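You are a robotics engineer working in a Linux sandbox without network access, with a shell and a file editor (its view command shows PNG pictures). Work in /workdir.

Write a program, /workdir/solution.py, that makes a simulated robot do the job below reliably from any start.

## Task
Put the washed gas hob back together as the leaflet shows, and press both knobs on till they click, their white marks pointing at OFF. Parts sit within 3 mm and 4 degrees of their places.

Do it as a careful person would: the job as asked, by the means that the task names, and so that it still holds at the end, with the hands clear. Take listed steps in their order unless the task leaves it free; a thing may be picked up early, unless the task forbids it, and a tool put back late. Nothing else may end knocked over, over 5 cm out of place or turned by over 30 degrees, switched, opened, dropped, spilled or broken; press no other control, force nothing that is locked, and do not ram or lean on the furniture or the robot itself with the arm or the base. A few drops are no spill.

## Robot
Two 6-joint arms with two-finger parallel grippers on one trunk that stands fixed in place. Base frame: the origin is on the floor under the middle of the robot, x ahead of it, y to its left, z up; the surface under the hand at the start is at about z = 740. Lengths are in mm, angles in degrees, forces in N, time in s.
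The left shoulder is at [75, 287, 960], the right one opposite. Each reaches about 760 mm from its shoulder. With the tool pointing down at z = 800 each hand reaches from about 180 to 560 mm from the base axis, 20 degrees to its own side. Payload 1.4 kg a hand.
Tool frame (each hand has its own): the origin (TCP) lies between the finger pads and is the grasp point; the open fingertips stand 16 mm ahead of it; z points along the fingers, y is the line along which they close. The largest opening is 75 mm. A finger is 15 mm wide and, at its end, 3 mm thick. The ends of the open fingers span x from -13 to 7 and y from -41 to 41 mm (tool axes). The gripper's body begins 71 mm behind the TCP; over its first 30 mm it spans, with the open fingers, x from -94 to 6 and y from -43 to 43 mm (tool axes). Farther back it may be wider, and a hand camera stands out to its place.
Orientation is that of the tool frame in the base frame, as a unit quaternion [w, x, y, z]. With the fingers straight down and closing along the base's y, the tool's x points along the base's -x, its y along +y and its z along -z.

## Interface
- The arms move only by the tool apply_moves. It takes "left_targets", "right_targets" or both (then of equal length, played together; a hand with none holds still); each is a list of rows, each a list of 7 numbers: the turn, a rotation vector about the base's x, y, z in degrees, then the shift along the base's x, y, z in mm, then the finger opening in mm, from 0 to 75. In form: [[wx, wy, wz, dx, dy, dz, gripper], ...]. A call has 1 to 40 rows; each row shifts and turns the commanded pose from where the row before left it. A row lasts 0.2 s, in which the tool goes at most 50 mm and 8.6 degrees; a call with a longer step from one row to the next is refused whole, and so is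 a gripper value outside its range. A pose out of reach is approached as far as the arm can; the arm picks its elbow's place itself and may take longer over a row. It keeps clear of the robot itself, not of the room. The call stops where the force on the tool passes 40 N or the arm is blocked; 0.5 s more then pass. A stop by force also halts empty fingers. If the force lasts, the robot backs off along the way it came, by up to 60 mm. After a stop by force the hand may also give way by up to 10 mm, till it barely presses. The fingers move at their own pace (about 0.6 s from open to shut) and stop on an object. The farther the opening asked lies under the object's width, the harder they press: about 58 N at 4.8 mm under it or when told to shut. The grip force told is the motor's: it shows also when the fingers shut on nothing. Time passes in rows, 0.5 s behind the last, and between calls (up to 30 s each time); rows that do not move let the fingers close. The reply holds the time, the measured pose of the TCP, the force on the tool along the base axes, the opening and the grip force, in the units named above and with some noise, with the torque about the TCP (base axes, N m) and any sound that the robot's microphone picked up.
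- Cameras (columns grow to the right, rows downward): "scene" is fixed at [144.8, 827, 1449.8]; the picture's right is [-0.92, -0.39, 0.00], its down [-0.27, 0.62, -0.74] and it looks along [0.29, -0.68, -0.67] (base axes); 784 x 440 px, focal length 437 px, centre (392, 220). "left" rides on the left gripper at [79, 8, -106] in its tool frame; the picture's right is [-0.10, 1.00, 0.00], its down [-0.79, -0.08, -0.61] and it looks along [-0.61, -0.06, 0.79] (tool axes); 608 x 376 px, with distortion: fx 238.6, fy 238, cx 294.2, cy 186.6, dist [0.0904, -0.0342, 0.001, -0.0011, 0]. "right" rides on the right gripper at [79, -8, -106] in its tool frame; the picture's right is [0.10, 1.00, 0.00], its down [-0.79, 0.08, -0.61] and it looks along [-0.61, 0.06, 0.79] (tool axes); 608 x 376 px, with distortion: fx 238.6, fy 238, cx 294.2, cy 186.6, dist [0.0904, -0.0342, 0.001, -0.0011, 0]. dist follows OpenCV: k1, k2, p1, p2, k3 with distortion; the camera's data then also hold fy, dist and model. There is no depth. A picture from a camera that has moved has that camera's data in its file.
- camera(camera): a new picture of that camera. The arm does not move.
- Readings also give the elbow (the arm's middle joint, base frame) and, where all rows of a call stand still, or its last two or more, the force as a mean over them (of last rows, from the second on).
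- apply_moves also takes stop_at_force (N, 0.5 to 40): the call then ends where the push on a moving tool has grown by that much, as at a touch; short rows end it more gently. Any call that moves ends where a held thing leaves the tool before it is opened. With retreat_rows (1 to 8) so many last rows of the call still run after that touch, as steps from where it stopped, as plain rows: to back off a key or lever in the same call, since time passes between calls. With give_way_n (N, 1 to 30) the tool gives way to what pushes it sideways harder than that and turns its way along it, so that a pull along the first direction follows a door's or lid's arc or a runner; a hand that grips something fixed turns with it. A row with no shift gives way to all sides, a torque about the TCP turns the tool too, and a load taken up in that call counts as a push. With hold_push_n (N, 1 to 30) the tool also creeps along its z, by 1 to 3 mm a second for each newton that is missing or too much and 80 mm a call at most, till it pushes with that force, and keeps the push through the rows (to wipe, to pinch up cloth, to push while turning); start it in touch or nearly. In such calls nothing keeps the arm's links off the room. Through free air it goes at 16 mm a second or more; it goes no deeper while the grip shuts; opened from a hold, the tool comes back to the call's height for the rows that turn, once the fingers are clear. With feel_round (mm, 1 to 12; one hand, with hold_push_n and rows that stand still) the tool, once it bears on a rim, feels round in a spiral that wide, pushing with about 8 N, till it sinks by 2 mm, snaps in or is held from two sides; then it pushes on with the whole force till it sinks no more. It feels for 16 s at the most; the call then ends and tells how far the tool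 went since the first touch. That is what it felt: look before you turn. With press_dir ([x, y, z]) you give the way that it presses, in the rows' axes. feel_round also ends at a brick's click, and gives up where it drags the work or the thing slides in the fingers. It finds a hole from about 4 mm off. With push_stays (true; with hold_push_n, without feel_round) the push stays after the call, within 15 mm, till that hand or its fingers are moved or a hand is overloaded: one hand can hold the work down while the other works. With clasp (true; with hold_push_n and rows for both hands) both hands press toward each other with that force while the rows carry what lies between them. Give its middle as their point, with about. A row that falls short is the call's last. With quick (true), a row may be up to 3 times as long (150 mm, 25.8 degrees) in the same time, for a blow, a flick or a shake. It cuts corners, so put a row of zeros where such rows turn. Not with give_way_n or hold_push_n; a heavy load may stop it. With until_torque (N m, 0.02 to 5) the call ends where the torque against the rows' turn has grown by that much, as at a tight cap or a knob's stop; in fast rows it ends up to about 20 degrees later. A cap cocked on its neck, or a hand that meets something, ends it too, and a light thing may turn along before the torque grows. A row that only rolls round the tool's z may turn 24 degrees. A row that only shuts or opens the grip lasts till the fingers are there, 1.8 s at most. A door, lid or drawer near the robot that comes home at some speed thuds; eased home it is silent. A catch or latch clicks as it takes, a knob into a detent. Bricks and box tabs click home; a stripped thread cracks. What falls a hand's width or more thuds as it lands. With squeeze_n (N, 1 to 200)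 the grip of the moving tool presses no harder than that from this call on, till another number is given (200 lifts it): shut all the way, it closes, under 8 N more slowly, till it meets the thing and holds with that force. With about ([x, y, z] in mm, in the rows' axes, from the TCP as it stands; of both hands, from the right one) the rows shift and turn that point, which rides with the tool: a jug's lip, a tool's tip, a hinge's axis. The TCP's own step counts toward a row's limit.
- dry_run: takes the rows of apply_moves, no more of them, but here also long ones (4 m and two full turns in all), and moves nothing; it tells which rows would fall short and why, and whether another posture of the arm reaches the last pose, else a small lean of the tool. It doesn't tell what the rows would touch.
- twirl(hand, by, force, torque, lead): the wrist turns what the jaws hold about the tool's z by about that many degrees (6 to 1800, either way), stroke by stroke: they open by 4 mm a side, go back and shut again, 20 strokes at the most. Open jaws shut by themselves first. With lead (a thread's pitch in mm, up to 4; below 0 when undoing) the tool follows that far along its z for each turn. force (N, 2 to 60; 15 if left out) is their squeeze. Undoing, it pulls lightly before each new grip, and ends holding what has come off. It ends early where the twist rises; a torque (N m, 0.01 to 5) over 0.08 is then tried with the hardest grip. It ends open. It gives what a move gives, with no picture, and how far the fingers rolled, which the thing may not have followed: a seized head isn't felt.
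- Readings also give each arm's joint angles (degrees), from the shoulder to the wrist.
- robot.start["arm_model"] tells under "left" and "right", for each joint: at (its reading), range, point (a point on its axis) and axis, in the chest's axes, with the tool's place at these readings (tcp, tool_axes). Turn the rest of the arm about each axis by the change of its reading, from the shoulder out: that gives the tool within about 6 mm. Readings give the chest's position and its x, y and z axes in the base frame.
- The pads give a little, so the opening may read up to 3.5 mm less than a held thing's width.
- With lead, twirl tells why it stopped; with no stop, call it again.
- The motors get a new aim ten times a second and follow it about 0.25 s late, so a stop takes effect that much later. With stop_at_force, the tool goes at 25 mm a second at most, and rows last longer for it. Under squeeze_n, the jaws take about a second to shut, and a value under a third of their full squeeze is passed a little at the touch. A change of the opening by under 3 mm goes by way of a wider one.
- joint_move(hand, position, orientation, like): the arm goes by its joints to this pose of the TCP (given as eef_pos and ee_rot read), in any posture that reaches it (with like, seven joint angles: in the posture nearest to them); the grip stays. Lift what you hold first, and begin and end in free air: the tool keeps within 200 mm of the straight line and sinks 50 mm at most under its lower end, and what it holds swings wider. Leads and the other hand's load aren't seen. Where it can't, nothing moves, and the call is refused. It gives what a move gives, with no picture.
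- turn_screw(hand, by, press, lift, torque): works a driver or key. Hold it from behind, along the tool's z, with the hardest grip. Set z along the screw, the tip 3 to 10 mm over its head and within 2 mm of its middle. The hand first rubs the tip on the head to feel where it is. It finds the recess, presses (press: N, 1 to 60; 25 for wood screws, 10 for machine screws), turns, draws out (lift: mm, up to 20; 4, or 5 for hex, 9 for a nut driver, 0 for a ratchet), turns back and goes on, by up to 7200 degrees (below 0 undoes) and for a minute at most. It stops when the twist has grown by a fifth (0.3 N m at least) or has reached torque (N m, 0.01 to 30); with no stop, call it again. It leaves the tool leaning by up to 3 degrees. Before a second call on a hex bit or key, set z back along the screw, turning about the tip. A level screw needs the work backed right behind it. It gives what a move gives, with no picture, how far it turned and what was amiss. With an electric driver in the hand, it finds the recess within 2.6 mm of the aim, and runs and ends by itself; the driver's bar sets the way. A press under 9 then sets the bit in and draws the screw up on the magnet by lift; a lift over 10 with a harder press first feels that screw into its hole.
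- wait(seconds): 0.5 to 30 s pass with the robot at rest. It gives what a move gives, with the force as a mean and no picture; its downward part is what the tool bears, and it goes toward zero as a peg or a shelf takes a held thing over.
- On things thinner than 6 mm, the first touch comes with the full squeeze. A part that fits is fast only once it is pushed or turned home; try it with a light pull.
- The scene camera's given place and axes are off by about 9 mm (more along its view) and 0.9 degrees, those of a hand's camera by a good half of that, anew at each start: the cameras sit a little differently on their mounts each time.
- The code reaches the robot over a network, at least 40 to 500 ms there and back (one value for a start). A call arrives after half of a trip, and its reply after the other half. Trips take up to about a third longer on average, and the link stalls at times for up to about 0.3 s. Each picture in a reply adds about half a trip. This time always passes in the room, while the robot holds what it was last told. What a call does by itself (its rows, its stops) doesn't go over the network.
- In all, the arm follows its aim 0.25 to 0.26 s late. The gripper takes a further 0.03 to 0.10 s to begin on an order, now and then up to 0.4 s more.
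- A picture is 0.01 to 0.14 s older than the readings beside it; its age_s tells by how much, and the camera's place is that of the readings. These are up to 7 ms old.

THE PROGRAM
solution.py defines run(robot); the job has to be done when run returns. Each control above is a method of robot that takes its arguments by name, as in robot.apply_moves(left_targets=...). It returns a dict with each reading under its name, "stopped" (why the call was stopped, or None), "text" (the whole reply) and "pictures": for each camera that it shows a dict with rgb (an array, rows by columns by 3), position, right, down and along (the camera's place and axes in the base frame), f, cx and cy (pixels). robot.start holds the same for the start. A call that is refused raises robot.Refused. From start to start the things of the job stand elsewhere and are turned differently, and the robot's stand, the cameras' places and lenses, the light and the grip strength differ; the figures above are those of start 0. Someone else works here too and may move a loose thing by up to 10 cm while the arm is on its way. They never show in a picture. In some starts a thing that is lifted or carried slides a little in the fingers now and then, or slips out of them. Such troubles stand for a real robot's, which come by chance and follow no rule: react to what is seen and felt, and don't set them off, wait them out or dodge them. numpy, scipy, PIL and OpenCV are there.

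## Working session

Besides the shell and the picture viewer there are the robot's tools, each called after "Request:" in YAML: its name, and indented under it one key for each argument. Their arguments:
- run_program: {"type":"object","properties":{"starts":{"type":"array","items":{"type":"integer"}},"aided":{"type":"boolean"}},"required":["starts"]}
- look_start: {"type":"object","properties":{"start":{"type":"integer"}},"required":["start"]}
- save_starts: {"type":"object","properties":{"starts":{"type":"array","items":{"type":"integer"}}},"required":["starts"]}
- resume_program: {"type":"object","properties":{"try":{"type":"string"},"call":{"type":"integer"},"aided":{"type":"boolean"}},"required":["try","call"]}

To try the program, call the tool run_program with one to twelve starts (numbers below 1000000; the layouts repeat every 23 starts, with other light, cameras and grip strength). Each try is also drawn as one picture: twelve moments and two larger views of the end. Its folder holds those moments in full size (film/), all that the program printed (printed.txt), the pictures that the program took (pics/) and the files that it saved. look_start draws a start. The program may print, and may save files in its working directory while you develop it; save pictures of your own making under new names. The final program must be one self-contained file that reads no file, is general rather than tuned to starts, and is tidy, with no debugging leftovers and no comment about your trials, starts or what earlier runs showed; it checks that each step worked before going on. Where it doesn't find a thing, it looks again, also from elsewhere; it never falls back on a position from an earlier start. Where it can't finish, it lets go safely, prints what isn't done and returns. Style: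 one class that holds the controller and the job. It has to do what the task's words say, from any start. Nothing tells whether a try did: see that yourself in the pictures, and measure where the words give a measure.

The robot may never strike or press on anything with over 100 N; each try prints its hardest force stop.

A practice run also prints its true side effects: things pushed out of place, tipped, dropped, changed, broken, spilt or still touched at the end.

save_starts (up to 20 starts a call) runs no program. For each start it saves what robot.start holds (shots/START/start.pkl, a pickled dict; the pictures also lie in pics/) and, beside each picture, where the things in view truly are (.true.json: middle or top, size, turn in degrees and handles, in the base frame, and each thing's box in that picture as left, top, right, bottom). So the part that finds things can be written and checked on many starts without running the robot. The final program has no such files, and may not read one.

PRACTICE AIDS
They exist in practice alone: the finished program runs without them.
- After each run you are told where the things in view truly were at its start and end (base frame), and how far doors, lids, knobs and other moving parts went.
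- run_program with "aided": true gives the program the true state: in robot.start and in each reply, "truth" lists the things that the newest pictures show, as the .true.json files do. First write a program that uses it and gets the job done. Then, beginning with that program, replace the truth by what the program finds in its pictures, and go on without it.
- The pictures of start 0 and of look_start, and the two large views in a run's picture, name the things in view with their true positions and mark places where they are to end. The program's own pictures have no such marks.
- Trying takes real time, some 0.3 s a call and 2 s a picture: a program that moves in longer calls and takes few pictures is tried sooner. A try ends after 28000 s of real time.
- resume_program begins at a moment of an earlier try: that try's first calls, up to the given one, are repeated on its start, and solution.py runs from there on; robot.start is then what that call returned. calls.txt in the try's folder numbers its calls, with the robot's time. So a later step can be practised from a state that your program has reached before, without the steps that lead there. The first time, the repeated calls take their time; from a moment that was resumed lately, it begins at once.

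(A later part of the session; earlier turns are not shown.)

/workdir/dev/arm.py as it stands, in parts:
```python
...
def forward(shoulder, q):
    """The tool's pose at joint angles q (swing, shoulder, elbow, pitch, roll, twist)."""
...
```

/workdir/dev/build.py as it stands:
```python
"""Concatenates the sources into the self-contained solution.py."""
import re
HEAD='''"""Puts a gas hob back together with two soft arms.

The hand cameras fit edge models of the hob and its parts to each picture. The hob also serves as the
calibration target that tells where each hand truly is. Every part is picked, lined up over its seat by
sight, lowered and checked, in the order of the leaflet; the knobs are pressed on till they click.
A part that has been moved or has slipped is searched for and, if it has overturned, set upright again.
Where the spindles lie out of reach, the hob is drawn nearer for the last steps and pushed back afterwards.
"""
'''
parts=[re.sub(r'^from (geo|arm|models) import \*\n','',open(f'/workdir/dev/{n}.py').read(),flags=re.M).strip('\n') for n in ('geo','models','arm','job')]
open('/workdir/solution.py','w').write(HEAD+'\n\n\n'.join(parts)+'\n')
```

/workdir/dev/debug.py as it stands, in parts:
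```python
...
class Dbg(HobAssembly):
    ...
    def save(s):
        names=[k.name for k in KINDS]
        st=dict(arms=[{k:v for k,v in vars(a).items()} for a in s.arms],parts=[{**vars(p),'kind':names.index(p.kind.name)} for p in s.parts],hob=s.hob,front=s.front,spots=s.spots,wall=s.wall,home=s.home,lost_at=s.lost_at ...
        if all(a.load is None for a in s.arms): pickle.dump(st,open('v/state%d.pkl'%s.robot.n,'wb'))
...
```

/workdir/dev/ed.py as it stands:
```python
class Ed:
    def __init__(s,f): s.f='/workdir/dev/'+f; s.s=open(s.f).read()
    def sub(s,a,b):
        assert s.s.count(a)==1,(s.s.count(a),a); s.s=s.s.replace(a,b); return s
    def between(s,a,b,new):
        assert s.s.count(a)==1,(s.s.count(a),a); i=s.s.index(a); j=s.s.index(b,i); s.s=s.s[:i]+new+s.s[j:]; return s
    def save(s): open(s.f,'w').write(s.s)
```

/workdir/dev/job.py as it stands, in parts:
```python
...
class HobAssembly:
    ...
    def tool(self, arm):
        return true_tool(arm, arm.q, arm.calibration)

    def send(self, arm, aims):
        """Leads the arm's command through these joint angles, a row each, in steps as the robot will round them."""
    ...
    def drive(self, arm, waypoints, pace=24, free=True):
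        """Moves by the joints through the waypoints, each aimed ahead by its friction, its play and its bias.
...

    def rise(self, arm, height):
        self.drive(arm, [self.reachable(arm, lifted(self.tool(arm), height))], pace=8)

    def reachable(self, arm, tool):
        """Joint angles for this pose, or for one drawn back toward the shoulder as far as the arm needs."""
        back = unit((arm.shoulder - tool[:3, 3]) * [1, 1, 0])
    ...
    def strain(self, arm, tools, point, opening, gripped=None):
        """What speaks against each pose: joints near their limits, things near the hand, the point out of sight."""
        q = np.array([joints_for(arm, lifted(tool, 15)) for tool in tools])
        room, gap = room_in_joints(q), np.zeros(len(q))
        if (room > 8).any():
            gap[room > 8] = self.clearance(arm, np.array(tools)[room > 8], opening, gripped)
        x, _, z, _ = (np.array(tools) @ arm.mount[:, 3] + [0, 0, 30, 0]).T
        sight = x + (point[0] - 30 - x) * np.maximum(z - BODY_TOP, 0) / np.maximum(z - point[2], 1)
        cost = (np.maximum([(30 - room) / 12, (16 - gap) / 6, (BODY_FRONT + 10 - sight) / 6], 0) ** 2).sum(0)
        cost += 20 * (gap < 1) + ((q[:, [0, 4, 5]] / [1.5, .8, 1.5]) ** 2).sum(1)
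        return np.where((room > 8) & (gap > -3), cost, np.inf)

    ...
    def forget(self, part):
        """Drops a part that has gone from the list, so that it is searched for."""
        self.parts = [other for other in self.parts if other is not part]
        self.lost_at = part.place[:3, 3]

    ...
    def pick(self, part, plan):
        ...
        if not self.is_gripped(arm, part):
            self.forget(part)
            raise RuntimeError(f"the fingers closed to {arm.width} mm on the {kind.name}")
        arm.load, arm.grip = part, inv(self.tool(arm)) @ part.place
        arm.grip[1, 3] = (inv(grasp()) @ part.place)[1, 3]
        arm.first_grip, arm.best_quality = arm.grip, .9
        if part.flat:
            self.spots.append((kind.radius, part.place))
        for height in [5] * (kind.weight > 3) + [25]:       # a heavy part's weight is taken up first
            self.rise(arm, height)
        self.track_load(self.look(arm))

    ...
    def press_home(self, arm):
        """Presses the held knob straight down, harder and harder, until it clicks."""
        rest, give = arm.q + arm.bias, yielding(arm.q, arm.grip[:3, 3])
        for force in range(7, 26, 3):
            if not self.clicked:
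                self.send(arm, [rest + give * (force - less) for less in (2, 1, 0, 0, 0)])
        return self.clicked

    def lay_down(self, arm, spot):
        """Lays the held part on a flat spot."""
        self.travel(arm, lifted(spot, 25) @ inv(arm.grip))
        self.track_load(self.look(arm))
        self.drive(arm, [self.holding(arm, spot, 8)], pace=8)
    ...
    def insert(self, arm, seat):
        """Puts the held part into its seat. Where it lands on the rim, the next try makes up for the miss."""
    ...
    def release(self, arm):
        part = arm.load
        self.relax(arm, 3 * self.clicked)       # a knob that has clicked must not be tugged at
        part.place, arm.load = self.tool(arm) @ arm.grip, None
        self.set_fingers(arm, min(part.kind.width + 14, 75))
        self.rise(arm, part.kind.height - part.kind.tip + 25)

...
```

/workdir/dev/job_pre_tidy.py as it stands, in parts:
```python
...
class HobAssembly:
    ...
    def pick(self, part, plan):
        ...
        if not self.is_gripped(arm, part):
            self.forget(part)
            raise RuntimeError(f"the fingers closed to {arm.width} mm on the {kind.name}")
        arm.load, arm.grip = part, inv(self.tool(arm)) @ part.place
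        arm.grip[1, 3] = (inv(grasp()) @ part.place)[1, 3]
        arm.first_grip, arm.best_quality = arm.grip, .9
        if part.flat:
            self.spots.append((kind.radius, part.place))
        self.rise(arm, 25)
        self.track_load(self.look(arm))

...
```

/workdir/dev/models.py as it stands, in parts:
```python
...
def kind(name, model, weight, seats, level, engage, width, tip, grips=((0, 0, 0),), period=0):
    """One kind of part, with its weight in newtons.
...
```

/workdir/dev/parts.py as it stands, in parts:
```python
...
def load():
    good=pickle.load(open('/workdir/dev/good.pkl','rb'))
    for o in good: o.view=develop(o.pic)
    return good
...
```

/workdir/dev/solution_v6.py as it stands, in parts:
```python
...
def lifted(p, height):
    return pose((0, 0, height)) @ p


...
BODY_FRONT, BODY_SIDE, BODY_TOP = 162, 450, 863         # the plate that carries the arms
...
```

View /tmp/p.png

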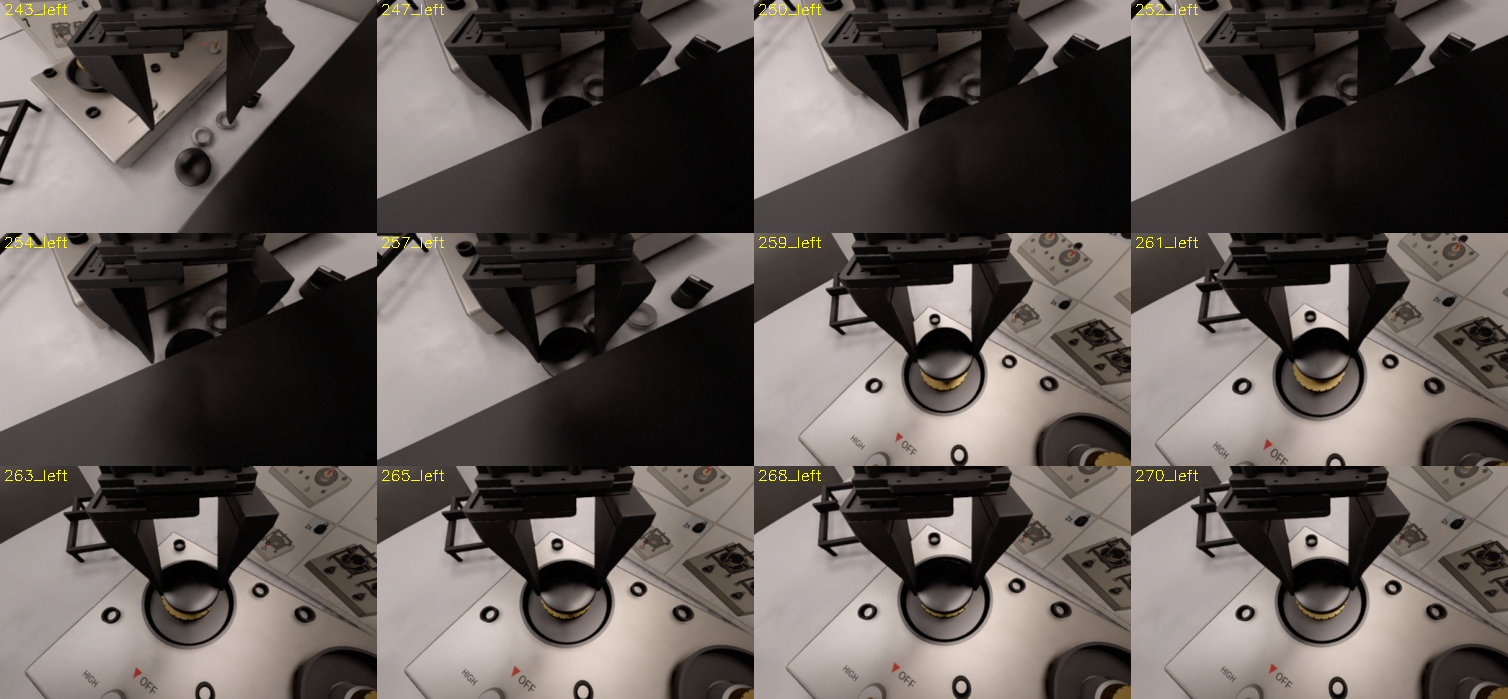

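```bash
cd /workdir; cat > /tmp/sw.py <<'E'
import sys,glob,pickle; sys.path.insert(0,'/workdir/dev')
from job import *
np.set_printoptions(precision=1,suppress=True,linewidth=200)
R={}
for f in sorted(glob.glob('runs/0[3-5]*/rec.pkl')):
    try: rec=pickle.load(open(f,'rb'))
    except Exception: continue
    for r in rec:
        s=-r['side']*np.degrees(r['q'][0]); k=(f.split('/')[1],r['side'],round(s/4))
        if s>50: R[k]=(s,k[0],r['side'],r['n'],r['load'],forward(np.array([60,300*r['side'],960]),r['q'])[:3,3])
for r in sorted(R.values(),key=lambda r:-r[0])[:40]: print('%.0f'%r[0],*r[1:])
print(len(R))
E
python3 /tmp/sw.py
```

```text
77 035_start12 1 589 None [ 159.2 -125.8 1153.6]
71 049_start326 1 234 None [ 281.9 -263.   937.2]
71 030_start26 -1 121 small burner crown [288.3 312.1 799.5]
70 043_start210 -1 118 None [290.9 309.  842.2]
70 053_start339 -1 320 None [184.7  15.  881.4]
70 032_start26 -1 110 None [291.9 312.7 802.1]
70 049_start325 -1 320 large burner cap [278.4 278.  797.7]
70 049_start325 -1 313 None [280.7 275.8 775. ]
70 030_start26 -1 111 None [292.9 310.1 819.4]
70 032_start26 -1 118 small burner crown [294.6 310.1 803.4]
69 043_start211 1 88 large burner crown [ 266.9 -287.8  783.6]
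69 044_start211 1 84 large burner crown [ 269.2 -289.4  785.8]
69 049_start326 1 130 large burner crown [ 270.  -291.8  788.9]
69 030_start26 1 87 large burner crown [ 257.4 -256.4  797. ]
69 032_start26 1 90 large burner crown [ 257.4 -257.7  798.8]
69 043_start210 1 92 large burner crown [ 258.2 -259.8  798.7]
69 049_start322 1 142 large burner crown [ 290.  -228.5  782.6]
68 042_start27 1 848 None [ 241.5 -229.4  785.8]
67 049_start328 -1 464 large burner cap [310.6 239.1 788.7]
67 041_start109 -1 314 knob bezel [221.1  86.  784. ]
67 047_start316 -1 293 knob bezel [220.7  85.3 784.3]
67 032_start40 -1 378 knob bezel [220.9  84.7 785.8]
67 053_start339 -1 281 knob bezel [222.5  85.  784.7]
67 041_start86 -1 370 knob bezel [222.8  84.9 784.7]
67 030_start63 -1 359 None [225.4  89.6 839.2]
66 053_start342 1 84 large burner crown [ 283.9 -239.2  790.4]
66 047_start319 1 88 large burner crown [ 284.2 -237.8  792.9]
66 049_start329 1 118 None [ 236.1 -131.1  808.4]
66 046_start306 1 86 large burner crown [ 234.9 -128.5  789.3]
66 049_start325 1 168 large burner crown [ 264.3 -259.1  794.4]
66 030_start30 1 84 large burner crown [ 236.2 -127.3  789.5]
66 032_start40 1 418 None [ 293.1 -238.6  778. ]
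66 043_start204 1 86 large burner crown [ 287.1 -236.8  792.9]
66 030_start40 -1 391 None [228.2  81.6 830.5]
66 047_start316 1 331 None [ 294.6 -239.9  782. ]
66 030_start40 -1 355 None [227.2  78.9 830.5]
66 049_start325 1 161 None [ 265.9 -259.   775.2]
66 032_start40 1 423 hob knob [ 299.5 -236.9  803.1]
66 049_start329 1 121 None [ 239.6 -126.6  844.7]
66 047_start316 1 334 hob knob [ 297.9 -237.   801.8]
178
```

```bash
cd /workdir/dev && cp job.py job_v6.py && cp models.py models_v6.py && PYTHONPATH=. python3 - <<'E'
from ed import Ed
e=Ed('job.py')
e.sub('''    def rise(self, arm, height):
        self.drive(arm, [self.reachable(arm, lifted(self.tool(arm), height))], pace=8)
''','''    def rise(self, arm, height):
        """Goes straight up. A heavy load sinks a little at the end, or the arm trails so far that it seems blocked."""
        extras = (6, 0) if arm.load is not None and arm.load.kind.weight > 3 else (0,)
        self.drive(arm, [self.reachable(arm, lifted(self.tool(arm), height + extra)) for extra in extras], pace=8)
''')
e.sub('''        for height in [5] * (kind.weight > 3) + [25]:       # a heavy part's weight is taken up first
            self.rise(arm, height)
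''','''        self.rise(arm, 25)
''')
e.sub('''            if not self.clicked:
                self.send(arm, [rest + give * (force - less) for less in (2, 1, 0, 0, 0)])
        return self.clicked
''','''            try:
                if not self.clicked:
                    self.send(arm, [rest + give * (force - less) for less in (2, 1, 0, 0, 0)])
            except RuntimeError:
                if not self.clicked:        # a stop that comes after the click does no harm
                    raise
        return self.clicked
''')
e.sub('''        cost = (np.maximum([(30 - room) / 12, (16 - gap) / 6, (BODY_FRONT + 10 - sight) / 6], 0) ** 2).sum(0)
''','''        trunk = -arm.side * np.degrees(q[:, 0]) - 70       # swung farther inward, the arm meets the trunk
        cost = (np.maximum([(30 - room) / 12, (16 - gap) / 6, (BODY_FRONT + 10 - sight) / 6, trunk], 0) ** 2).sum(0)
''')
e.sub('''                part.place, arm.load = self.tool(arm) @ arm.grip, None
                self.forget(part)
''','''                part.place, arm.load, self.tried = self.tool(arm) @ arm.grip, None, []
                self.forget(part)
''')
e.save()
E
cd /workdir; ls runs/047_start317/v/*.pkl | grep state | tr '\n' ' '; cat dev/usedev.sh
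cat > solution.py <<'E'
import sys; sys.path.insert(0,'/workdir/dev')
import debug
def run(robot): debug.run(robot,stop='knob bezel',resume=('047_start317',246))
E
```

```text
runs/047_start317/v/state107.pkl runs/047_start317/v/state151.pkl runs/047_start317/v/state174.pkl runs/047_start317/v/state203.pkl runs/047_start317/v/state246.pkl runs/047_start317/v/state31.pkl runs/047_start317/v/state354.pkl runs/047_start317/v/state375.pkl runs/047_start317/v/state402.pkl runs/047_start317/v/state424.pkl runs/047_start317/v/state451.pkl runs/047_start317/v/state51.pkl runs/047_start317/v/state75.pkl cat > /workdir/solution.py <<'F'
import sys; sys.path.insert(0,'/workdir/dev'); import debug
def run(robot): debug.run(robot,stop=None)
F
```

Request:
resume_program:
  try: "047_start317"
  call: 246
  aided: true

```text
start 317: the program ran to its end; ended at 695 s after 33 calls; force stops 0; side effects: none; picture: runs/055_start317/film.png
truly, at the start (base frame, mm): gas hob middle [573.0, 0.0, 776.0], turned -84.0 degrees; drip ring middle [441.0, 419.0, 748.0], turned 17.0 degrees; large burner crown middle [376.0, -257.0, 749.0], turned 132.0 degrees; large burner cap middle [373.0, 202.0, 748.0], turned 92.0 degrees; pan support middle [670.0, 364.0, 765.0], turned 122.0 degrees; knob bezel middle [365.0, 83.0, 744.0], turned -101.0 degrees; drip ring middle [499.0, -409.0, 748.0], turned 147.0 degrees; small burner crown middle [502.0, 306.0, 749.0], turned 176.0 degrees; small burner cap middle [358.0, -152.0, 748.0], turned -77.0 degrees; pan support middle [761.0, -346.0, 765.0], turned 62.0 degrees; knob bezel middle [363.0, -85.0, 744.0], turned -94.0 degrees; hob knob middle [384.0, 4.0, 755.0], turned -47.0 degrees; hob knob middle [552.0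, -285.0, 755.0], turned -81.0 degrees; colander middle [280.0, 830.0, 953.0], turned 110.0 degrees
truly, at the end (base frame, mm): gas hob middle [573.0, 0.0, 776.0], turned -84.0 degrees; drip ring middle [598.0, 95.0, 798.0], turned -24.0 degrees; large burner crown middle [597.0, 96.0, 811.0], turned 170.0 degrees; large burner cap middle [598.0, 95.0, 822.0], turned 98.0 degrees; pan support middle [598.0, 96.0, 815.0], turned 96.0 degrees; drip ring middle [617.0, -89.0, 798.0], turned -163.0 degrees; small burner crown middle [616.0, -89.0, 811.0], turned 124.0 degrees; small burner cap middle [616.0, -89.0, 822.0], turned -51.0 degrees; pan support middle [616.0, -89.0, 815.0], turned 96.0 degrees; hob knob middle [552.0, -285.0, 755.0], turned -81.0 degrees; leaflet middle [849.0, 10.0, 873.0], turned -90.0 degrees
```

```bash
cd /workdir; cut -c1-170 runs/055_start317/log.txt | head -60; python3 /tmp/lag.py | grep 055_
```

```text
246 0 INSTALL pan support 1 real 0 cpu 0
246 0 PLAN pan support right lean 0 tilt 50 az -28 cost 3.2 to [626.3 -84.7 791. ] [np.int64(9)]
247 637   cross left [ 220.   381.8 1020. ] err [1.1 0.7 0. ]
248 644   cross right [ 725.7 -312.4  832.7] err [-1.7 -3.5  0.4]
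249 644 look 1 right hob 0.00 0 innov [0.1 0.4 -0.2 | -0.1 0.0 -0.1]
249 644   examine pan support q 0.99 share 0.99 n 403 [0.5 -1.7 -0.2 | -0.1 -0.1 -0.2]
250 647   drive [  1.2  -0.8 -18.9] err [0.1 2.6 1.2] bias [-0.  -0.3  0.7 -0.8 -0.   0. ]
251 649   drive [  0.1   1.  -28.3] err [-0.3 -0.6  0.7] bias [-0.  -0.2  0.7 -0.8 -0.   0. ]
252 649 look 2 right hob 0.00 0 innov [0.0 0.0 -0.0 | -0.0 0.0 -0.0]
252 649   examine pan support q 0.89 share 0.89 n 352 [-1.3 1.9 -1.1 | -0.0 0.2 0.1]
253 652   drive [ 0.1  2.5 -2.1] err [-1.9 -4.8 -3.4] bias [-0.  -0.2  0.7 -0.6 -0.   0. ]
254 652 look 3 right hob 0.00 0 innov [0.0 0.0 -0.0 | -0.0 0.0 -0.0]
254 652   examine pan support q 0.87 share 0.87 n 326 [0.8 -1.4 0.1 | 0.0 0.0 -0.1]
255 655   drive [2.  1.5 4. ] err [ 0.9 -2.9  2.2] bias [-0.  -0.2  0.7 -0.5 -0.   0. ]
256 655 look 4 right hob 0.00 0 innov [0.0 0.0 -0.0 | -0.0 0.0 -0.0]
256 655   examine pan support q 0.89 share 0.89 n 356 [0.4 -0.7 -0.3 | -0.0 0.0 -0.0]
257 658   drive [-1.2  3.7 -3.4] err [-1.7 -3.   0. ] bias [-0.  -0.1  0.7 -0.5 -0.   0. ]
258 658 look 5 right hob 0.00 0 innov [0.0 0.0 -0.0 | -0.0 0.0 -0.0]
258 658   examine pan support q 0.89 share 0.89 n 337 [0.2 0.1 1.1 | 0.0 -0.1 -0.0]
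258 658   trim [2.2 2. ] None
259 660   drive [1.9 1.3 0.7] err [-2.2  0.1 -1.8] bias [-0.  -0.1  0.7 -0.6  0.   0. ]
260 660 look 6 right hob 0.00 0 innov [0.0 0.0 -0.0 | -0.0 0.0 -0.0]
260 660   examine pan support q 0.89 share 0.89 n 327 [-0.5 0.2 0.2 | -0.0 0.0 0.1]
261 664   drive [2.8 3.6 2.7] err [-1.  -3.9 -1.9] bias [ 0.  -0.1  0.7 -0.5  0.   0. ]
262 664 look 7 right hob 0.00 0 innov [0.0 0.0 -0.0 | -0.0 0.0 -0.0]
262 664   examine pan support q 0.89 share 0.89 n 342 [-0.2 -0.0 -1.1 | -0.1 0.0 -0.0]
263 665   fingers 0 6.8 moved [0.2 0.1 0.1]
264 668   drive [-0.  -0.9 25. ] err [-1.3  0.4 -6.7] bias [ 0.  -0.1  0.7 -0.5  0.   0. ]
265 668 look 8 right hob 0.00 0 innov [0.0 0.0 -0.0 | -0.0 0.0 -0.0]
265 668   load q 0.89 0.00  [-0.8 0.1 -1.2 | 0.2 0.3 0.2] 
265 668 PUT pan support True
267 679   cross right [572.4 -91.  869.4] err [-0.2 -1.4  1.4]
268 679 look 9 right hob 0.85 228 innov [1.8 0.3 0.2 | -0.1 0.2 -0.1]
268 679   load q 0.91 0.00  [-0.8 0.2 -1.1 | 0.3 0.4 0.1] off [-1.5 -1.0 31.2 | 0.1 0.2 -0.0]
269 681   drive [  2.5   1.8 -17.6] err [-0.7  0.3  0.8] bias [ 0.   0.1  0.6 -0.5  0.   0. ]
270 681 look 10 right hob 0.81 186 innov [-0.3 -0.2 0.1 | 0.0 0.0 0.0]
270 681   load q 0.91 0.00  [-0.9 0.2 -1.2 | 0.3 0.5 0.2] off [1.4 0.8 15.4 | 0.3 -0.7 -0.0]
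270 681   trim [0.7 0.1] 0.0
271 684   drive [0.3 1.3 0.7] err [ 0.5 -0.8  0.3] bias [ 0.   0.1  0.6 -0.4  0.   0. ]
272 684 look 11 right hob 0.70 169 innov [0.4 -0.1 0.1 | 0.0 0.0 -0.1]
272 684   load q 0.90 0.00  [-0.9 0.2 -1.2 | 0.3 0.5 0.1] off [2.2 1.2 16.3 | 0.4 -1.0 -0.0]
273 687   press [ -2.2  -0.9 -20.9] err [ 0.7 -0.   4.5] bias [ 0.   0.1  0.6 -0.4  0.   0. ] F [-0.2  0.6 -1.3]
274 687 look 12 right hob 0.80 144 innov [-0.3 0.1 -0.3 | -0.0 -0.0 -0.0]
274 687   load q 0.85 0.00  [-0.8 0.2 -1.2 | 0.3 0.4 0.1] off [0.3 0.4 -0.3 | 0.1 -0.4 -0.0]
276 692   fingers 20 19.8 moved [-0.4 -0.3 -0.3]
277 694   drive [-0.5  0.5 42. ] err [-3.8 -2.5 -7.9] bias [ 0.  -0.1  0.3 -0.5  0.   0. ]
278 694 look 13 right hob 0.82 168 innov [-1.6 -0.4 0.3 | 0.0 -0.2 0.1]
278 694   examine pan support q 0.78 share 0.82 n 226 [0.0 0.4 -0.8 | 0.0 0.1 0.0]
278 694   examine pan support q 0.80 share 0.84 n 232 [-0.0 0.4 -0.9 | 0.0 0.2 0.0]
278 694 SEATED pan support True [0.0 0.4 -0.8 | 0.0 0.1 0.0]
278 694 INSTALL knob bezel 0 real 50 cpu 3
278 694 VERDICT [('hob knob', np.float64(191.5), -59.0, 3.0, 0)] n=9 worst 191.5 mm 3 deg hob moved 0 mm 0 deg
278 694 END real 51s cpu 3
278 694 left [-0.0, -0.08, 0.21, -1.93, 0.56, -2.27, 0.0, 0.31, 0.24, 0.26, -0.34, 0.0, -0.13, 0.0, 0.01, 0.01, -0.08, -0.02] [-0.4 -3.5 -0.7] [-0.  -0.7  0.4] [-1.4  4.1
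278 694 right [-0.11, 0.16, -0.1, 3.38, -0.03, -1.84, 0.0, 0.32, 0.1, 0.41, -0.31, 0.0, -0.16, 0.03, 0.01, 0.02, -0.03, -0.02] [26.4 -4.2 -5. ] [ 0.1 -0.8  0.9] [-0.3  2.
```

```bash
cd /workdir; python3 dev/build.py; awk 'length>120{print FILENAME": "FNR": "length}' solution.py; python3 -B -c "import solution; print('ok')"; cp solution.py dev/solution_v7.py; diff dev/solution_v6.py dev/solution_v7.py
```

```text
ok
838c838,840
<         self.drive(arm, [self.reachable(arm, lifted(self.tool(arm), height))], pace=8)
---
>         """Goes straight up. A heavy load sinks a little at the end, or the arm trails so far that it seems blocked."""
>         extras = (6, 0) if arm.load is not None and arm.load.kind.weight > 3 else (0,)
>         self.drive(arm, [self.reachable(arm, lifted(self.tool(arm), height + extra)) for extra in extras], pace=8)
910c912,913
<         cost = (np.maximum([(30 - room) / 12, (16 - gap) / 6, (BODY_FRONT + 10 - sight) / 6], 0) ** 2).sum(0)
---
>         trunk = -arm.side * np.degrees(q[:, 0]) - 70       # swung farther inward, the arm meets the trunk
>         cost = (np.maximum([(30 - room) / 12, (16 - gap) / 6, (BODY_FRONT + 10 - sight) / 6, trunk], 0) ** 2).sum(0)
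1434,1435c1437
<         for height in [5] * (kind.weight > 3) + [25]:       # a heavy part's weight is taken up first
<             self.rise(arm, height)
---
>         self.rise(arm, 25)
1479,1480c1481,1486
<             if not self.clicked:
<                 self.send(arm, [rest + give * (force - less) for less in (2, 1, 0, 0, 0)])
---
>             try:
>                 if not self.clicked:
>                     self.send(arm, [rest + give * (force - less) for less in (2, 1, 0, 0, 0)])
>             except RuntimeError:
>                 if not self.clicked:        # a stop that comes after the click does no harm
>                     raise
1571c1577
<                 part.place, arm.load = self.tool(arm) @ arm.grip, None
---
>                 part.place, arm.load, self.tried = self.tool(arm) @ arm.grip, None, []
```

Request:
run_program:
  starts: [432,412,413,414,415,416,417,418,419,420,421,422]
  aided: false

```text
start 432: the program ran to its end; ended at 998 s after 394 calls; force stops 0; side effects: none; picture: runs/056_start432/film.png
truly, at the start (base frame, mm): gas hob middle [573.0, 0.0, 776.0], turned -84.0 degrees; drip ring middle [441.0, 419.0, 748.0], turned 17.0 degrees; large burner crown middle [376.0, -257.0, 749.0], turned 132.0 degrees; large burner cap middle [373.0, 202.0, 748.0], turned 92.0 degrees; pan support middle [670.0, 364.0, 765.0], turned 122.0 degrees; knob bezel middle [365.0, 83.0, 744.0], turned -101.0 degrees; drip ring middle [499.0, -409.0, 748.0], turned 147.0 degrees; small burner crown middle [502.0, 306.0, 749.0], turned 176.0 degrees; small burner cap middle [358.0, -152.0, 748.0], turned -77.0 degrees; pan support middle [761.0, -346.0, 765.0], turned 62.0 degrees; knob bezel middle [363.0,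 -85.0, 744.0], turned -94.0 degrees; hob knob middle [384.0, 4.0, 755.0], turned -47.0 degrees; hob knob middle [552.0, -285.0, 755.0], turned -81.0 degrees
truly, at the end (base frame, mm): gas hob middle [573.0, 0.0, 776.0], turned -84.0 degrees; drip ring middle [597.0, 96.0, 798.0], turned -27.0 degrees; large burner crown middle [597.0, 96.0, 811.0], turned 169.0 degrees; large burner cap middle [597.0, 96.0, 822.0], turned 95.0 degrees; pan support middle [598.0, 96.0, 815.0], turned 96.0 degrees; knob bezel middle [476.0, 83.0, 794.0], turned -75.0 degrees; drip ring middle [617.0, -89.0, 798.0], turned -163.0 degrees; small burner crown middle [617.0, -90.0, 811.0], turned 123.0 degrees; small burner cap middle [617.0, -90.0, 822.0], turned -121.0 degrees; pan support middle [617.0, -89.0, 815.0], turned 96.0 degrees; knob bezel middle [495.0, -102.0, 794.0], turned -118.0 degrees; hob knob middle [476.0, 83.0, 814.0], turned -87.0 degrees; hob knob middle [495.0, -102.0, 814.0], turned -83.0 degrees
Trying again: the right arm was stopped: stopped in row 11 (right hand): the held thing left the tool; the commanded pose is now the measured one
The hob is put together.

start 412: the program ran to its end; ended at 788 s after 365 calls; force stops 0; side effects: none; picture: runs/056_start412/film.png
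truly, at the start (base frame, mm): gas hob middle [658.0, 2.0, 776.0], turned -89.0 degrees; drip ring middle [432.0, 414.0, 748.0], turned -73.0 degrees; large burner crown middle [424.0, -235.0, 749.0], turned -92.0 degrees; large burner cap middle [449.0, 202.0, 748.0], turned -81.0 degrees; pan support middle [641.0, 328.0, 765.0], turned 61.0 degrees; knob bezel middle [430.0, 67.0, 744.0], turned -129.0 degrees; drip ring middle [541.0, -367.0, 748.0], turned -82.0 degrees; small burner crown middle [463.0, 293.0, 749.0], turned 97.0 degrees; small burner cap middle [489.0, -122.0, 748.0], turned -96.0 degrees; pan support middle [718.0, -318.0, 765.0], turned -21.0 degrees; knob bezel middle [402.0, -58.0, 744.0], turned 108.0 degrees; hob knob middle [467.0, -30.0, 755.0], turned -96.0 degrees; hob knob middle [579.0, -261.0, 755.0], turned -135.0 degrees
truly, at the end (base frame, mm): gas hob middle [658.0, 2.0, 776.0], turned -89.0 degrees; drip ring middle [691.0, 96.0, 798.0], turned -104.0 degrees; large burner crown middle [691.0, 96.0, 811.0], turned -50.0 degrees; large burner cap middle [691.0, 96.0, 822.0], turned -88.0 degrees; pan support middle [691.0, 96.0, 815.0], turned 91.0 degrees; knob bezel middle [569.0, 94.0, 794.0], turned -117.0 degrees; drip ring middle [693.0, -90.0, 798.0], turned -39.0 degrees; small burner crown middle [694.0, -90.0, 811.0], turned 65.0 degrees; small burner cap middle [693.0, -90.0, 822.0], turned -94.0 degrees; pan support middle [694.0, -90.0, 815.0], turned 1.0 degrees; knob bezel middle [573.0, -92.0, 794.0], turned 90.0 degrees; hob knob middle [568.0, 94.0, 814.0], turned -89.0 degrees; hob knob middle [572.0, -92.0, 814.0], turned -89.0 degrees
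Trying again: the drip ring is not where it was
The hob is put together.

start 413: the program ran to its end; ended at 708 s after 317 calls; force stops 0; side effects: none; picture: runs/056_start413/film.png
truly, at the start (base frame, mm): gas hob middle [536.0, -19.0, 776.0], turned -88.0 degrees; drip ring middle [476.0, 293.0, 748.0], turned 161.0 degrees; large burner crown middle [349.0, -309.0, 749.0], turned -1.0 degrees; large burner cap middle [322.0, 156.0, 748.0], turned -115.0 degrees; pan support middle [690.0, 298.0, 765.0], turned -148.0 degrees; knob bezel middle [354.0, 38.0, 744.0], turned 126.0 degrees; drip ring middle [361.0, -428.0, 748.0], turned -115.0 degrees; small burner crown middle [358.0, 347.0, 749.0], turned 2.0 degrees; small burner cap middle [352.0, -158.0, 748.0], turned -3.0 degrees; pan support middle [537.0, -361.0, 765.0], turned 97.0 degrees; knob bezel middle [325.0, -236.0, 744.0], turned 116.0 degrees; hob knob middle [304.0, -45.0, 755.0], turned 104.0 degrees; hob knob middle [421.0, -302.0, 755.0], turned -60.0 degrees
truly, at the end (base frame, mm): gas hob middle [537.0, -19.0, 776.0], turned -88.0 degrees; drip ring middle [568.0, 74.0, 798.0], turned 158.0 degrees; large burner crown middle [568.0, 75.0, 811.0], turned 101.0 degrees; large burner cap middle [568.0, 75.0, 822.0], turned -63.0 degrees; pan support middle [569.0, 74.0, 815.0], turned -178.0 degrees; knob bezel middle [446.0, 71.0, 794.0], turned 117.0 degrees; drip ring middle [574.0, -111.0, 798.0], turned -70.0 degrees; small burner crown middle [574.0, -111.0, 811.0], turned -108.0 degrees; small burner cap middle [574.0, -111.0, 822.0], turned -11.0 degrees; pan support middle [574.0, -111.0, 815.0], turned 92.0 degrees; knob bezel middle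 [451.0, -115.0, 794.0], turned 107.0 degrees; hob knob middle [446.0, 71.0, 814.0], turned -88.0 degrees; hob knob middle [451.0, -115.0, 814.0], turned -88.0 degrees; colander middle [230.0, 780.0, 953.0], turned 110.0 degrees
The hob is put together.

start 414: the program ran to its end; ended at 668 s after 315 calls; force stops 0; side effects: none; picture: runs/056_start414/film.png
truly, at the start (base frame, mm): gas hob middle [491.0, 98.0, 776.0], turned -89.0 degrees; drip ring middle [372.0, 455.0, 748.0], turned -127.0 degrees; large burner crown middle [322.0, -153.0, 749.0], turned -89.0 degrees; large burner cap middle [318.0, 145.0, 748.0], turned -86.0 degrees; pan support middle [560.0, 410.0, 765.0], turned -84.0 degrees; knob bezel middle [396.0, 337.0, 744.0], turned -94.0 degrees; drip ring middle [317.0, -355.0, 748.0], turned -88.0 degrees; small burner crown middle [298.0, 319.0, 749.0], turned -93.0 degrees; small burner cap middle [306.0, -29.0, 748.0], turned -57.0 degrees; pan support middle [491.0, -197.0, 765.0], turned 102.0 degrees; knob bezel middle [266.0, 42.0, 744.0], turned 105.0 degrees; hob knob middle [245.0, 154.0, 755.0], turned -159.0 degrees; hob knob middle [344.0, -245.0, 755.0], turned -16.0 degrees
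truly, at the end (base frame, mm): gas hob middle [491.0, 98.0, 776.0], turned -89.0 degrees; drip ring middle [525.0, 190.0, 798.0], turned 162.0 degrees; large burner crown middle [524.0, 191.0, 811.0], turned -48.0 degrees; large burner cap middle [524.0, 191.0, 822.0], turned -95.0 degrees; pan support middle [524.0, 192.0, 815.0], turned -89.0 degrees; knob bezel middle [402.0, 190.0, 794.0], turned -154.0 degrees; drip ring middle [527.0, 5.0, 798.0], turned -5.0 degrees; small burner crown middle [526.0, 5.0, 811.0], turned -51.0 degrees; small burner cap middle [526.0, 5.0, 822.0], turned -27.0 degrees; pan support middle [526.0, 6.0, 815.0], turned 91.0 degrees; knob bezel middle [403.0, 4.0, 794.0], turned 145.0 degrees; hob knob middle [402.0, 190.0, 814.0], turned -91.0 degrees; hob knob middle [404.0, 4.0, 814.0], turned -88.0 degrees
Trying again: the drip ring is not where it was
The hob is put together.

start 415: the program ran to its end; ended at 824 s after 372 calls; force stops 0; side effects: none; picture: runs/056_start415/film.png
truly, at the start (base frame, mm): gas hob middle [615.0, -40.0, 776.0], turned -90.0 degrees; drip ring middle [502.0, 332.0, 748.0], turned 124.0 degrees; large burner crown middle [454.0, -301.0, 749.0], turned -87.0 degrees; large burner cap middle [415.0, 124.0, 748.0], turned -103.0 degrees; pan support middle [682.0, 289.0, 765.0], turned -86.0 degrees; knob bezel middle [452.0, 44.0, 744.0], turned -98.0 degrees; drip ring middle [532.0, -424.0, 748.0], turned -154.0 degrees; small burner crown middle [471.0, 207.0, 749.0], turned -41.0 degrees; small burner cap middle [405.0, -175.0, 748.0], turned -85.0 degrees; pan support middle [755.0, -386.0, 765.0], turned 138.0 degrees; knob bezel middle [443.0,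 -111.0, 744.0], turned -106.0 degrees; hob knob middle [441.0, -29.0, 755.0], turned 88.0 degrees; hob knob middle [556.0, -313.0, 755.0], turned 22.0 degrees; colander middle [330.0, 780.0, 953.0], turned 110.0 degrees
truly, at the end (base frame, mm): gas hob middle [615.0, -40.0, 776.0], turned -90.0 degrees; drip ring middle [650.0, 53.0, 798.0], turned 115.0 degrees; large burner crown middle [650.0, 53.0, 811.0], turned -37.0 degrees; large burner cap middle [650.0, 53.0, 822.0], turned -83.0 degrees; pan support middle [650.0, 52.0, 815.0], turned -90.0 degrees; knob bezel middle [528.0, 53.0, 794.0], turned -128.0 degrees; drip ring middle [650.0, -133.0, 798.0], turned -105.0 degrees; small burner crown middle [649.0, -133.0, 811.0], turned -62.0 degrees; small burner cap middle [650.0, -133.0, 822.0], turned -95.0 degrees; pan support middle [650.0, -133.0, 815.0], turned 180.0 degrees; knob bezel middle [527.0, -132.0, 794.0], turned -96.0 degrees; hob knob middle [527.0, 53.0, 814.0], turned -90.0 degrees; hob knob middle [527.0, -133.0, 814.0], turned -89.0 degrees; colander middle [330.0, 780.0, 953.0], turned 110.0 degrees
The hob is put together.

start 416: the program ran to its end; ended at 921 s after 376 calls; force stops 0; side effects: none; picture: runs/056_start416/film.png
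truly, at the start (base frame, mm): gas hob middle [580.0, -61.0, 776.0], turned -89.0 degrees; drip ring middle [429.0, 377.0, 748.0], turned -168.0 degrees; large burner crown middle [335.0, -291.0, 749.0], turned -42.0 degrees; large burner cap middle [429.0, 237.0, 748.0], turned 15.0 degrees; pan support middle [697.0, 281.0, 765.0], turned 169.0 degrees; knob bezel middle [386.0, -195.0, 744.0], turned 145.0 degrees; drip ring middle [417.0, -448.0, 748.0], turned -77.0 degrees; small burner crown middle [368.0, 85.0, 749.0], turned 146.0 degrees; small burner cap middle [450.0, -299.0, 748.0], turned -94.0 degrees; pan support middle [689.0, -357.0, 765.0], turned -100.0 degrees; knob bezel middle [369.0, -119.0, 744.0], turned -27.0 degrees; hob knob middle [414.0, -18.0, 755.0], turned -155.0 degrees; hob knob middle [559.0, -448.0, 755.0], turned 67.0 degrees; potato middle [580.0, 740.0, 937.0], turned 90.0 degrees
truly, at the end (base frame, mm): gas hob middle [580.0, -61.0, 776.0], turned -89.0 degrees; drip ring middle [613.0, 32.0, 798.0], turned 127.0 degrees; large burner crown middle [612.0, 32.0, 811.0], turned -11.0 degrees; large burner cap middle [613.0, 32.0, 822.0], turned 7.0 degrees; pan support middle [613.0, 32.0, 815.0], turned -179.0 degrees; knob bezel middle [493.0, -156.0, 794.0], turned 127.0 degrees; drip ring middle [617.0, -153.0, 798.0], turned -27.0 degrees; small burner crown middle [616.0, -154.0, 811.0], turned 117.0 degrees; small burner cap middle [616.0, -154.0, 822.0], turned -123.0 degrees; pan support middle [616.0, -153.0, 815.0], turned -89.0 degrees; knob bezel middle [490.0, 31.0, 794.0], turned 4.0 degrees; hob knob middle [490.0, 30.0, 814.0], turned -91.0 degrees; hob knob middle [493.0, -156.0, 814.0], turned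 -89.0 degrees
Trying again: the left arm was stopped: stopped in row 11 (left hand): the held thing left the tool; the commanded pose is now the measured one
The hob is put together.

start 417: the program ran to its end; ended at 952 s after 411 calls; force stops 0; side effects: none; picture: runs/056_start417/film.png
truly, at the start (base frame, mm): gas hob middle [492.0, 12.0, 776.0], turned -95.0 degrees; drip ring middle [441.0, 365.0, 748.0], turned -48.0 degrees; large burner crown middle [267.0, -249.0, 749.0], turned -94.0 degrees; large burner cap middle [275.0, 190.0, 748.0], turned -79.0 degrees; pan support middle [632.0, 351.0, 765.0], turned 159.0 degrees; knob bezel middle [291.0, 15.0, 744.0], turned -83.0 degrees; drip ring middle [301.0, -388.0, 748.0], turned 165.0 degrees; small burner crown middle [303.0, 304.0, 749.0], turned 151.0 degrees; small burner cap middle [264.0, -162.0, 748.0], turned -105.0 degrees; pan support middle [502.0, -358.0, 765.0], turned -121.0 degrees; knob bezel middle [303.0, -51.0, 744.0], turned -105.0 degrees; hob knob middle [280.0, 89.0, 755.0], turned 78.0 degrees; hob knob middle [342.0, -278.0, 755.0], turned -45.0 degrees
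truly, at the end (base frame, mm): gas hob middle [492.0, 12.0, 776.0], turned -95.0 degrees; drip ring middle [534.0, 102.0, 798.0], turned -83.0 degrees; large burner crown middle [534.0, 102.0, 811.0], turned -81.0 degrees; large burner cap middle [534.0, 102.0, 822.0], turned -15.0 degrees; pan support middle [535.0, 102.0, 815.0], turned 175.0 degrees; knob bezel middle [412.0, 113.0, 794.0], turned -39.0 degrees; drip ring middle [519.0, -83.0, 798.0], turned -127.0 degrees; small burner crown middle [518.0, -83.0, 811.0], turned 115.0 degrees; small burner cap middle [517.0, -84.0, 822.0], turned -141.0 degrees; pan support middle [518.0, -83.0, 815.0], turned -95.0 degrees; knob bezel middle [396.0, -73.0, 794.0], turned -120.0 degrees; hob knob middle [412.0, 113.0, 814.0], turned -95.0 degrees; hob knob middle [396.0, -73.0, 814.0], turned -95.0 degrees
Trying again: the large burner crown is not where it was
The hob is put together.

start 418: the program ran to its end; ended at 1160 s after 444 calls; force stops 0; side effects: none; picture: runs/056_start418/film.png
truly, at the start (base frame, mm): gas hob middle [487.0, -27.0, 776.0], turned -88.0 degrees; drip ring middle [289.0, 371.0, 748.0], turned 140.0 degrees; large burner crown middle [267.0, -293.0, 749.0], turned 83.0 degrees; large burner cap middle [309.0, 136.0, 748.0], turned -176.0 degrees; pan support middle [515.0, 276.0, 765.0], turned 103.0 degrees; knob bezel middle [312.0, 29.0, 744.0], turned -115.0 degrees; drip ring middle [328.0, -409.0, 748.0], turned -178.0 degrees; small burner crown middle [321.0, 243.0, 749.0], turned 56.0 degrees; small burner cap middle [283.0, -215.0, 748.0], turned -80.0 degrees; pan support middle [499.0, -381.0, 765.0], turned -164.0 degrees;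 knob bezel middle [298.0, -102.0, 744.0], turned -58.0 degrees; hob knob middle [298.0, -35.0, 755.0], turned 96.0 degrees; hob knob middle [358.0, -297.0, 755.0], turned -51.0 degrees
truly, at the end (base frame, mm): gas hob middle [487.0, -27.0, 776.0], turned -88.0 degrees; drip ring middle [517.0, 67.0, 798.0], turned 59.0 degrees; large burner crown middle [518.0, 67.0, 811.0], turned 135.0 degrees; large burner cap middle [518.0, 67.0, 822.0], turned 175.0 degrees; pan support middle [518.0, 67.0, 815.0], turned 92.0 degrees; knob bezel middle [396.0, 63.0, 794.0], turned -113.0 degrees; drip ring middle [525.0, -119.0, 798.0], turned -134.0 degrees; small burner crown middle [524.0, -119.0, 811.0], turned 7.0 degrees; small burner cap middle [524.0, -118.0, 822.0], turned -56.0 degrees; pan support middle [524.0, -119.0, 815.0], turned -88.0 degrees; knob bezel middle [403.0, -123.0, 794.0], turned -78.0 degrees; hob knob middle [396.0, 63.0, 814.0], turned -88.0 degrees; hob knob middle [402.0, -123.0, 814.0], turned -87.0 degrees
Trying again: the small burner cap is not where it was
Trying again: the fingers closed to 37.9 mm on the small burner cap
Trying again: the fingers closed to 0.0 mm on the small burner cap
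Trying again: the small burner cap is not where it was
Trying again: the small burner cap is not where it was
Trying again: the small burner cap is not where it was
Trying again: the small burner cap is not where it was
The hob is put together.

start 419: the program ran to its end; ended at 732 s after 328 calls; force stops 0; side effects: none; picture: runs/056_start419/film.png
truly, at the start (base frame, mm): gas hob middle [593.0, 79.0, 776.0], turned -90.0 degrees; drip ring middle [383.0, 423.0, 748.0], turned -48.0 degrees; large burner crown middle [512.0, -177.0, 749.0], turned -162.0 degrees; large burner cap middle [411.0, 250.0, 748.0], turned 169.0 degrees; pan support middle [685.0, 441.0, 765.0], turned 147.0 degrees; knob bezel middle [383.0, 169.0, 744.0], turned -68.0 degrees; drip ring middle [389.0, -336.0, 748.0], turned 50.0 degrees; small burner crown middle [510.0, 354.0, 749.0], turned 174.0 degrees; small burner cap middle [378.0, -142.0, 748.0], turned -94.0 degrees; pan support middle [648.0, -272.0, 765.0], turned 172.0 degrees; knob bezel middle [422.0, 17.0, 744.0], turned -68.0 degrees; hob knob middle [371.0, -45.0, 755.0], turned -4.0 degrees; hob knob middle [515.0, -300.0, 755.0], turned 0.0 degrees
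truly, at the end (base frame, mm): gas hob middle [593.0, 79.0, 776.0], turned -90.0 degrees; drip ring middle [629.0, 171.0, 798.0], turned -92.0 degrees; large burner crown middle [627.0, 172.0, 811.0], turned -132.0 degrees; large burner cap middle [628.0, 172.0, 822.0], turned 159.0 degrees; pan support middle [628.0, 172.0, 815.0], turned 180.0 degrees; knob bezel middle [506.0, 172.0, 794.0], turned -48.0 degrees; drip ring middle [628.0, -14.0, 798.0], turned 128.0 degrees; small burner crown middle [627.0, -14.0, 811.0], turned 133.0 degrees; small burner cap middle [627.0, -14.0, 822.0], turned -65.0 degrees; pan support middle [627.0, -14.0, 815.0], turned -180.0 degrees; knob bezel middle [505.0, -15.0, 794.0], turned -41.0 degrees; hob knob middle [505.0, 172.0, 814.0], turned -90.0 degrees; hob knob middle [505.0, -14.0, 814.0], turned -90.0 degrees
The hob is put together.

start 420: the program ran to its end; ended at 747 s after 332 calls; force stops 0; side effects: none; picture: runs/056_start420/film.png
truly, at the start (base frame, mm): gas hob middle [548.0, 27.0, 776.0], turned -87.0 degrees; drip ring middle [384.0, 406.0, 748.0], turned -160.0 degrees; large burner crown middle [380.0, -248.0, 749.0], turned -88.0 degrees; large burner cap middle [351.0, 160.0, 748.0], turned -93.0 degrees; pan support middle [609.0, 336.0, 765.0], turned 118.0 degrees; knob bezel middle [374.0, 60.0, 744.0], turned 173.0 degrees; drip ring middle [398.0, -408.0, 748.0], turned 105.0 degrees; small burner crown middle [331.0, 279.0, 749.0], turned 64.0 degrees; small burner cap middle [376.0, -73.0, 748.0], turned -90.0 degrees; pan support middle [602.0, -322.0, 765.0], turned -28.0 degrees; knob bezel middle [334.0, -142.0, 744.0], turned 97.0 degrees;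 hob knob middle [303.0, -57.0, 755.0], turned 121.0 degrees; hob knob middle [451.0, -218.0, 755.0], turned -167.0 degrees
truly, at the end (base frame, mm): gas hob middle [548.0, 27.0, 776.0], turned -87.0 degrees; drip ring middle [579.0, 121.0, 798.0], turned 153.0 degrees; large burner crown middle [578.0, 122.0, 811.0], turned -45.0 degrees; large burner cap middle [578.0, 121.0, 822.0], turned -80.0 degrees; pan support middle [578.0, 122.0, 815.0], turned 92.0 degrees; knob bezel middle [456.0, 116.0, 794.0], turned 145.0 degrees; drip ring middle [587.0, -63.0, 798.0], turned 160.0 degrees; small burner crown middle [587.0, -64.0, 811.0], turned 27.0 degrees; small burner cap middle [587.0, -64.0, 822.0], turned -97.0 degrees; pan support middle [587.0, -64.0, 815.0], turned 3.0 degrees; knob bezel middle [464.0, -70.0, 794.0], turned 70.0 degrees; hob knob middle [455.0, 116.0, 814.0], turned -86.0 degrees; hob knob middle [464.0, -70.0, 814.0], turned -87.0 degrees
Trying again: the pan support is not where it was
The hob is put together.

start 421: the program ran to its end; ended at 696 s after 329 calls; force stops 0; side effects: none; picture: runs/056_start421/film.png
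truly, at the start (base frame, mm): gas hob middle [451.0, -33.0, 776.0], turned -92.0 degrees; drip ring middle [291.0, 373.0, 748.0], turned 109.0 degrees; large burner crown middle [239.0, -131.0, 749.0], turned -7.0 degrees; large burner cap middle [205.0, 179.0, 748.0], turned 93.0 degrees; pan support middle [536.0, 303.0, 765.0], turned 111.0 degrees; knob bezel middle [252.0, -44.0, 744.0], turned 93.0 degrees; drip ring middle [302.0, -469.0, 748.0], turned -124.0 degrees; small burner crown middle [307.0, 245.0, 749.0], turned 110.0 degrees; small burner cap middle [206.0, -244.0, 748.0], turned -6.0 degrees; pan support middle [587.0, -381.0, 765.0], turned -70.0 degrees; knob bezel middle [272.0, 106.0, 744.0], turned 65.0 degrees; hob knob middle [201.0, 48.0, 755.0], turned -32.0 degrees; hob knob middle [384.0, -275.0, 755.0], turned -109.0 degrees; leaflet middle [694.0, -56.0, 873.0], turned -91.0 degrees
truly, at the end (base frame, mm): gas hob middle [451.0, -33.0, 776.0], turned -92.0 degrees; drip ring middle [488.0, 59.0, 798.0], turned 34.0 degrees; large burner crown middle [487.0, 60.0, 811.0], turned 51.0 degrees; large burner cap middle [487.0, 59.0, 822.0], turned -9.0 degrees; pan support middle [488.0, 58.0, 815.0], turned 88.0 degrees; knob bezel middle [360.0, -124.0, 794.0], turned 32.0 degrees; drip ring middle [483.0, -126.0, 798.0], turned -64.0 degrees; small burner crown middle [483.0, -127.0, 811.0], turned 60.0 degrees; small burner cap middle [483.0, -127.0, 822.0], turned 82.0 degrees; pan support middle [483.0, -127.0, 815.0], turned -92.0 degrees; knob bezel middle [365.0, 62.0, 794.0], turned 114.0 degrees; hob knob middle [365.0, 63.0, 814.0], turned -91.0 degrees; hob knob middle [360.0, -123.0, 814.0], turned -92.0 degrees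; colander middle [130.0, 780.0, 953.0], turned 110.0 degrees; potato middle [430.0, 740.0, 937.0], turned 90.0 degrees
The hob is put together.

start 422: the program ran to its end; ended at 815 s after 359 calls; force stops 0; side effects: none; picture: runs/056_start422/film.png
truly, at the start (base frame, mm): gas hob middle [621.0, -15.0, 776.0], turned -90.0 degrees; drip ring middle [484.0, 338.0, 748.0], turned -165.0 degrees; large burner crown middle [430.0, -268.0, 749.0], turned -96.0 degrees; large burner cap middle [402.0, 188.0, 748.0], turned 7.0 degrees; pan support middle [659.0, 299.0, 765.0], turned -108.0 degrees; knob bezel middle [442.0, 89.0, 744.0], turned 140.0 degrees; drip ring middle [492.0, -433.0, 748.0], turned -106.0 degrees; small burner crown middle [502.0, 224.0, 749.0], turned 45.0 degrees; small burner cap middle [443.0, -186.0, 748.0], turned -61.0 degrees; pan support middle [676.0, -327.0, 765.0], turned 101.0 degrees; knob bezel middle [417.0, -103.0, 744.0], turned 168.0 degrees; hob knob middle [433.0, 11.0, 755.0], turned 160.0 degrees; hob knob middle [527.0, -305.0, 755.0], turned 165.0 degrees
truly, at the end (base frame, mm): gas hob middle [621.0, -15.0, 776.0], turned -90.0 degrees; drip ring middle [657.0, 77.0, 798.0], turned 179.0 degrees; large burner crown middle [656.0, 78.0, 811.0], turned -66.0 degrees; large burner cap middle [657.0, 78.0, 822.0], turned 37.0 degrees; pan support middle [656.0, 78.0, 815.0], turned -90.0 degrees; knob bezel middle [534.0, 78.0, 794.0], turned 130.0 degrees; drip ring middle [656.0, -108.0, 798.0], turned -41.0 degrees; small burner crown middle [655.0, -108.0, 811.0], turned 44.0 degrees; small burner cap middle [656.0, -108.0, 822.0], turned -61.0 degrees; pan support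 middle [655.0, -108.0, 815.0], turned 90.0 degrees; knob bezel middle [533.0, -108.0, 794.0], turned 158.0 degrees; hob knob middle [533.0, 78.0, 814.0], turned -90.0 degrees; hob knob middle [533.0, -108.0, 814.0], turned -90.0 degrees
Trying again: the right arm was stopped: stopped in row 17 (right hand): the held thing left the tool; the commanded pose is now the measured one
The hob is put together.
```

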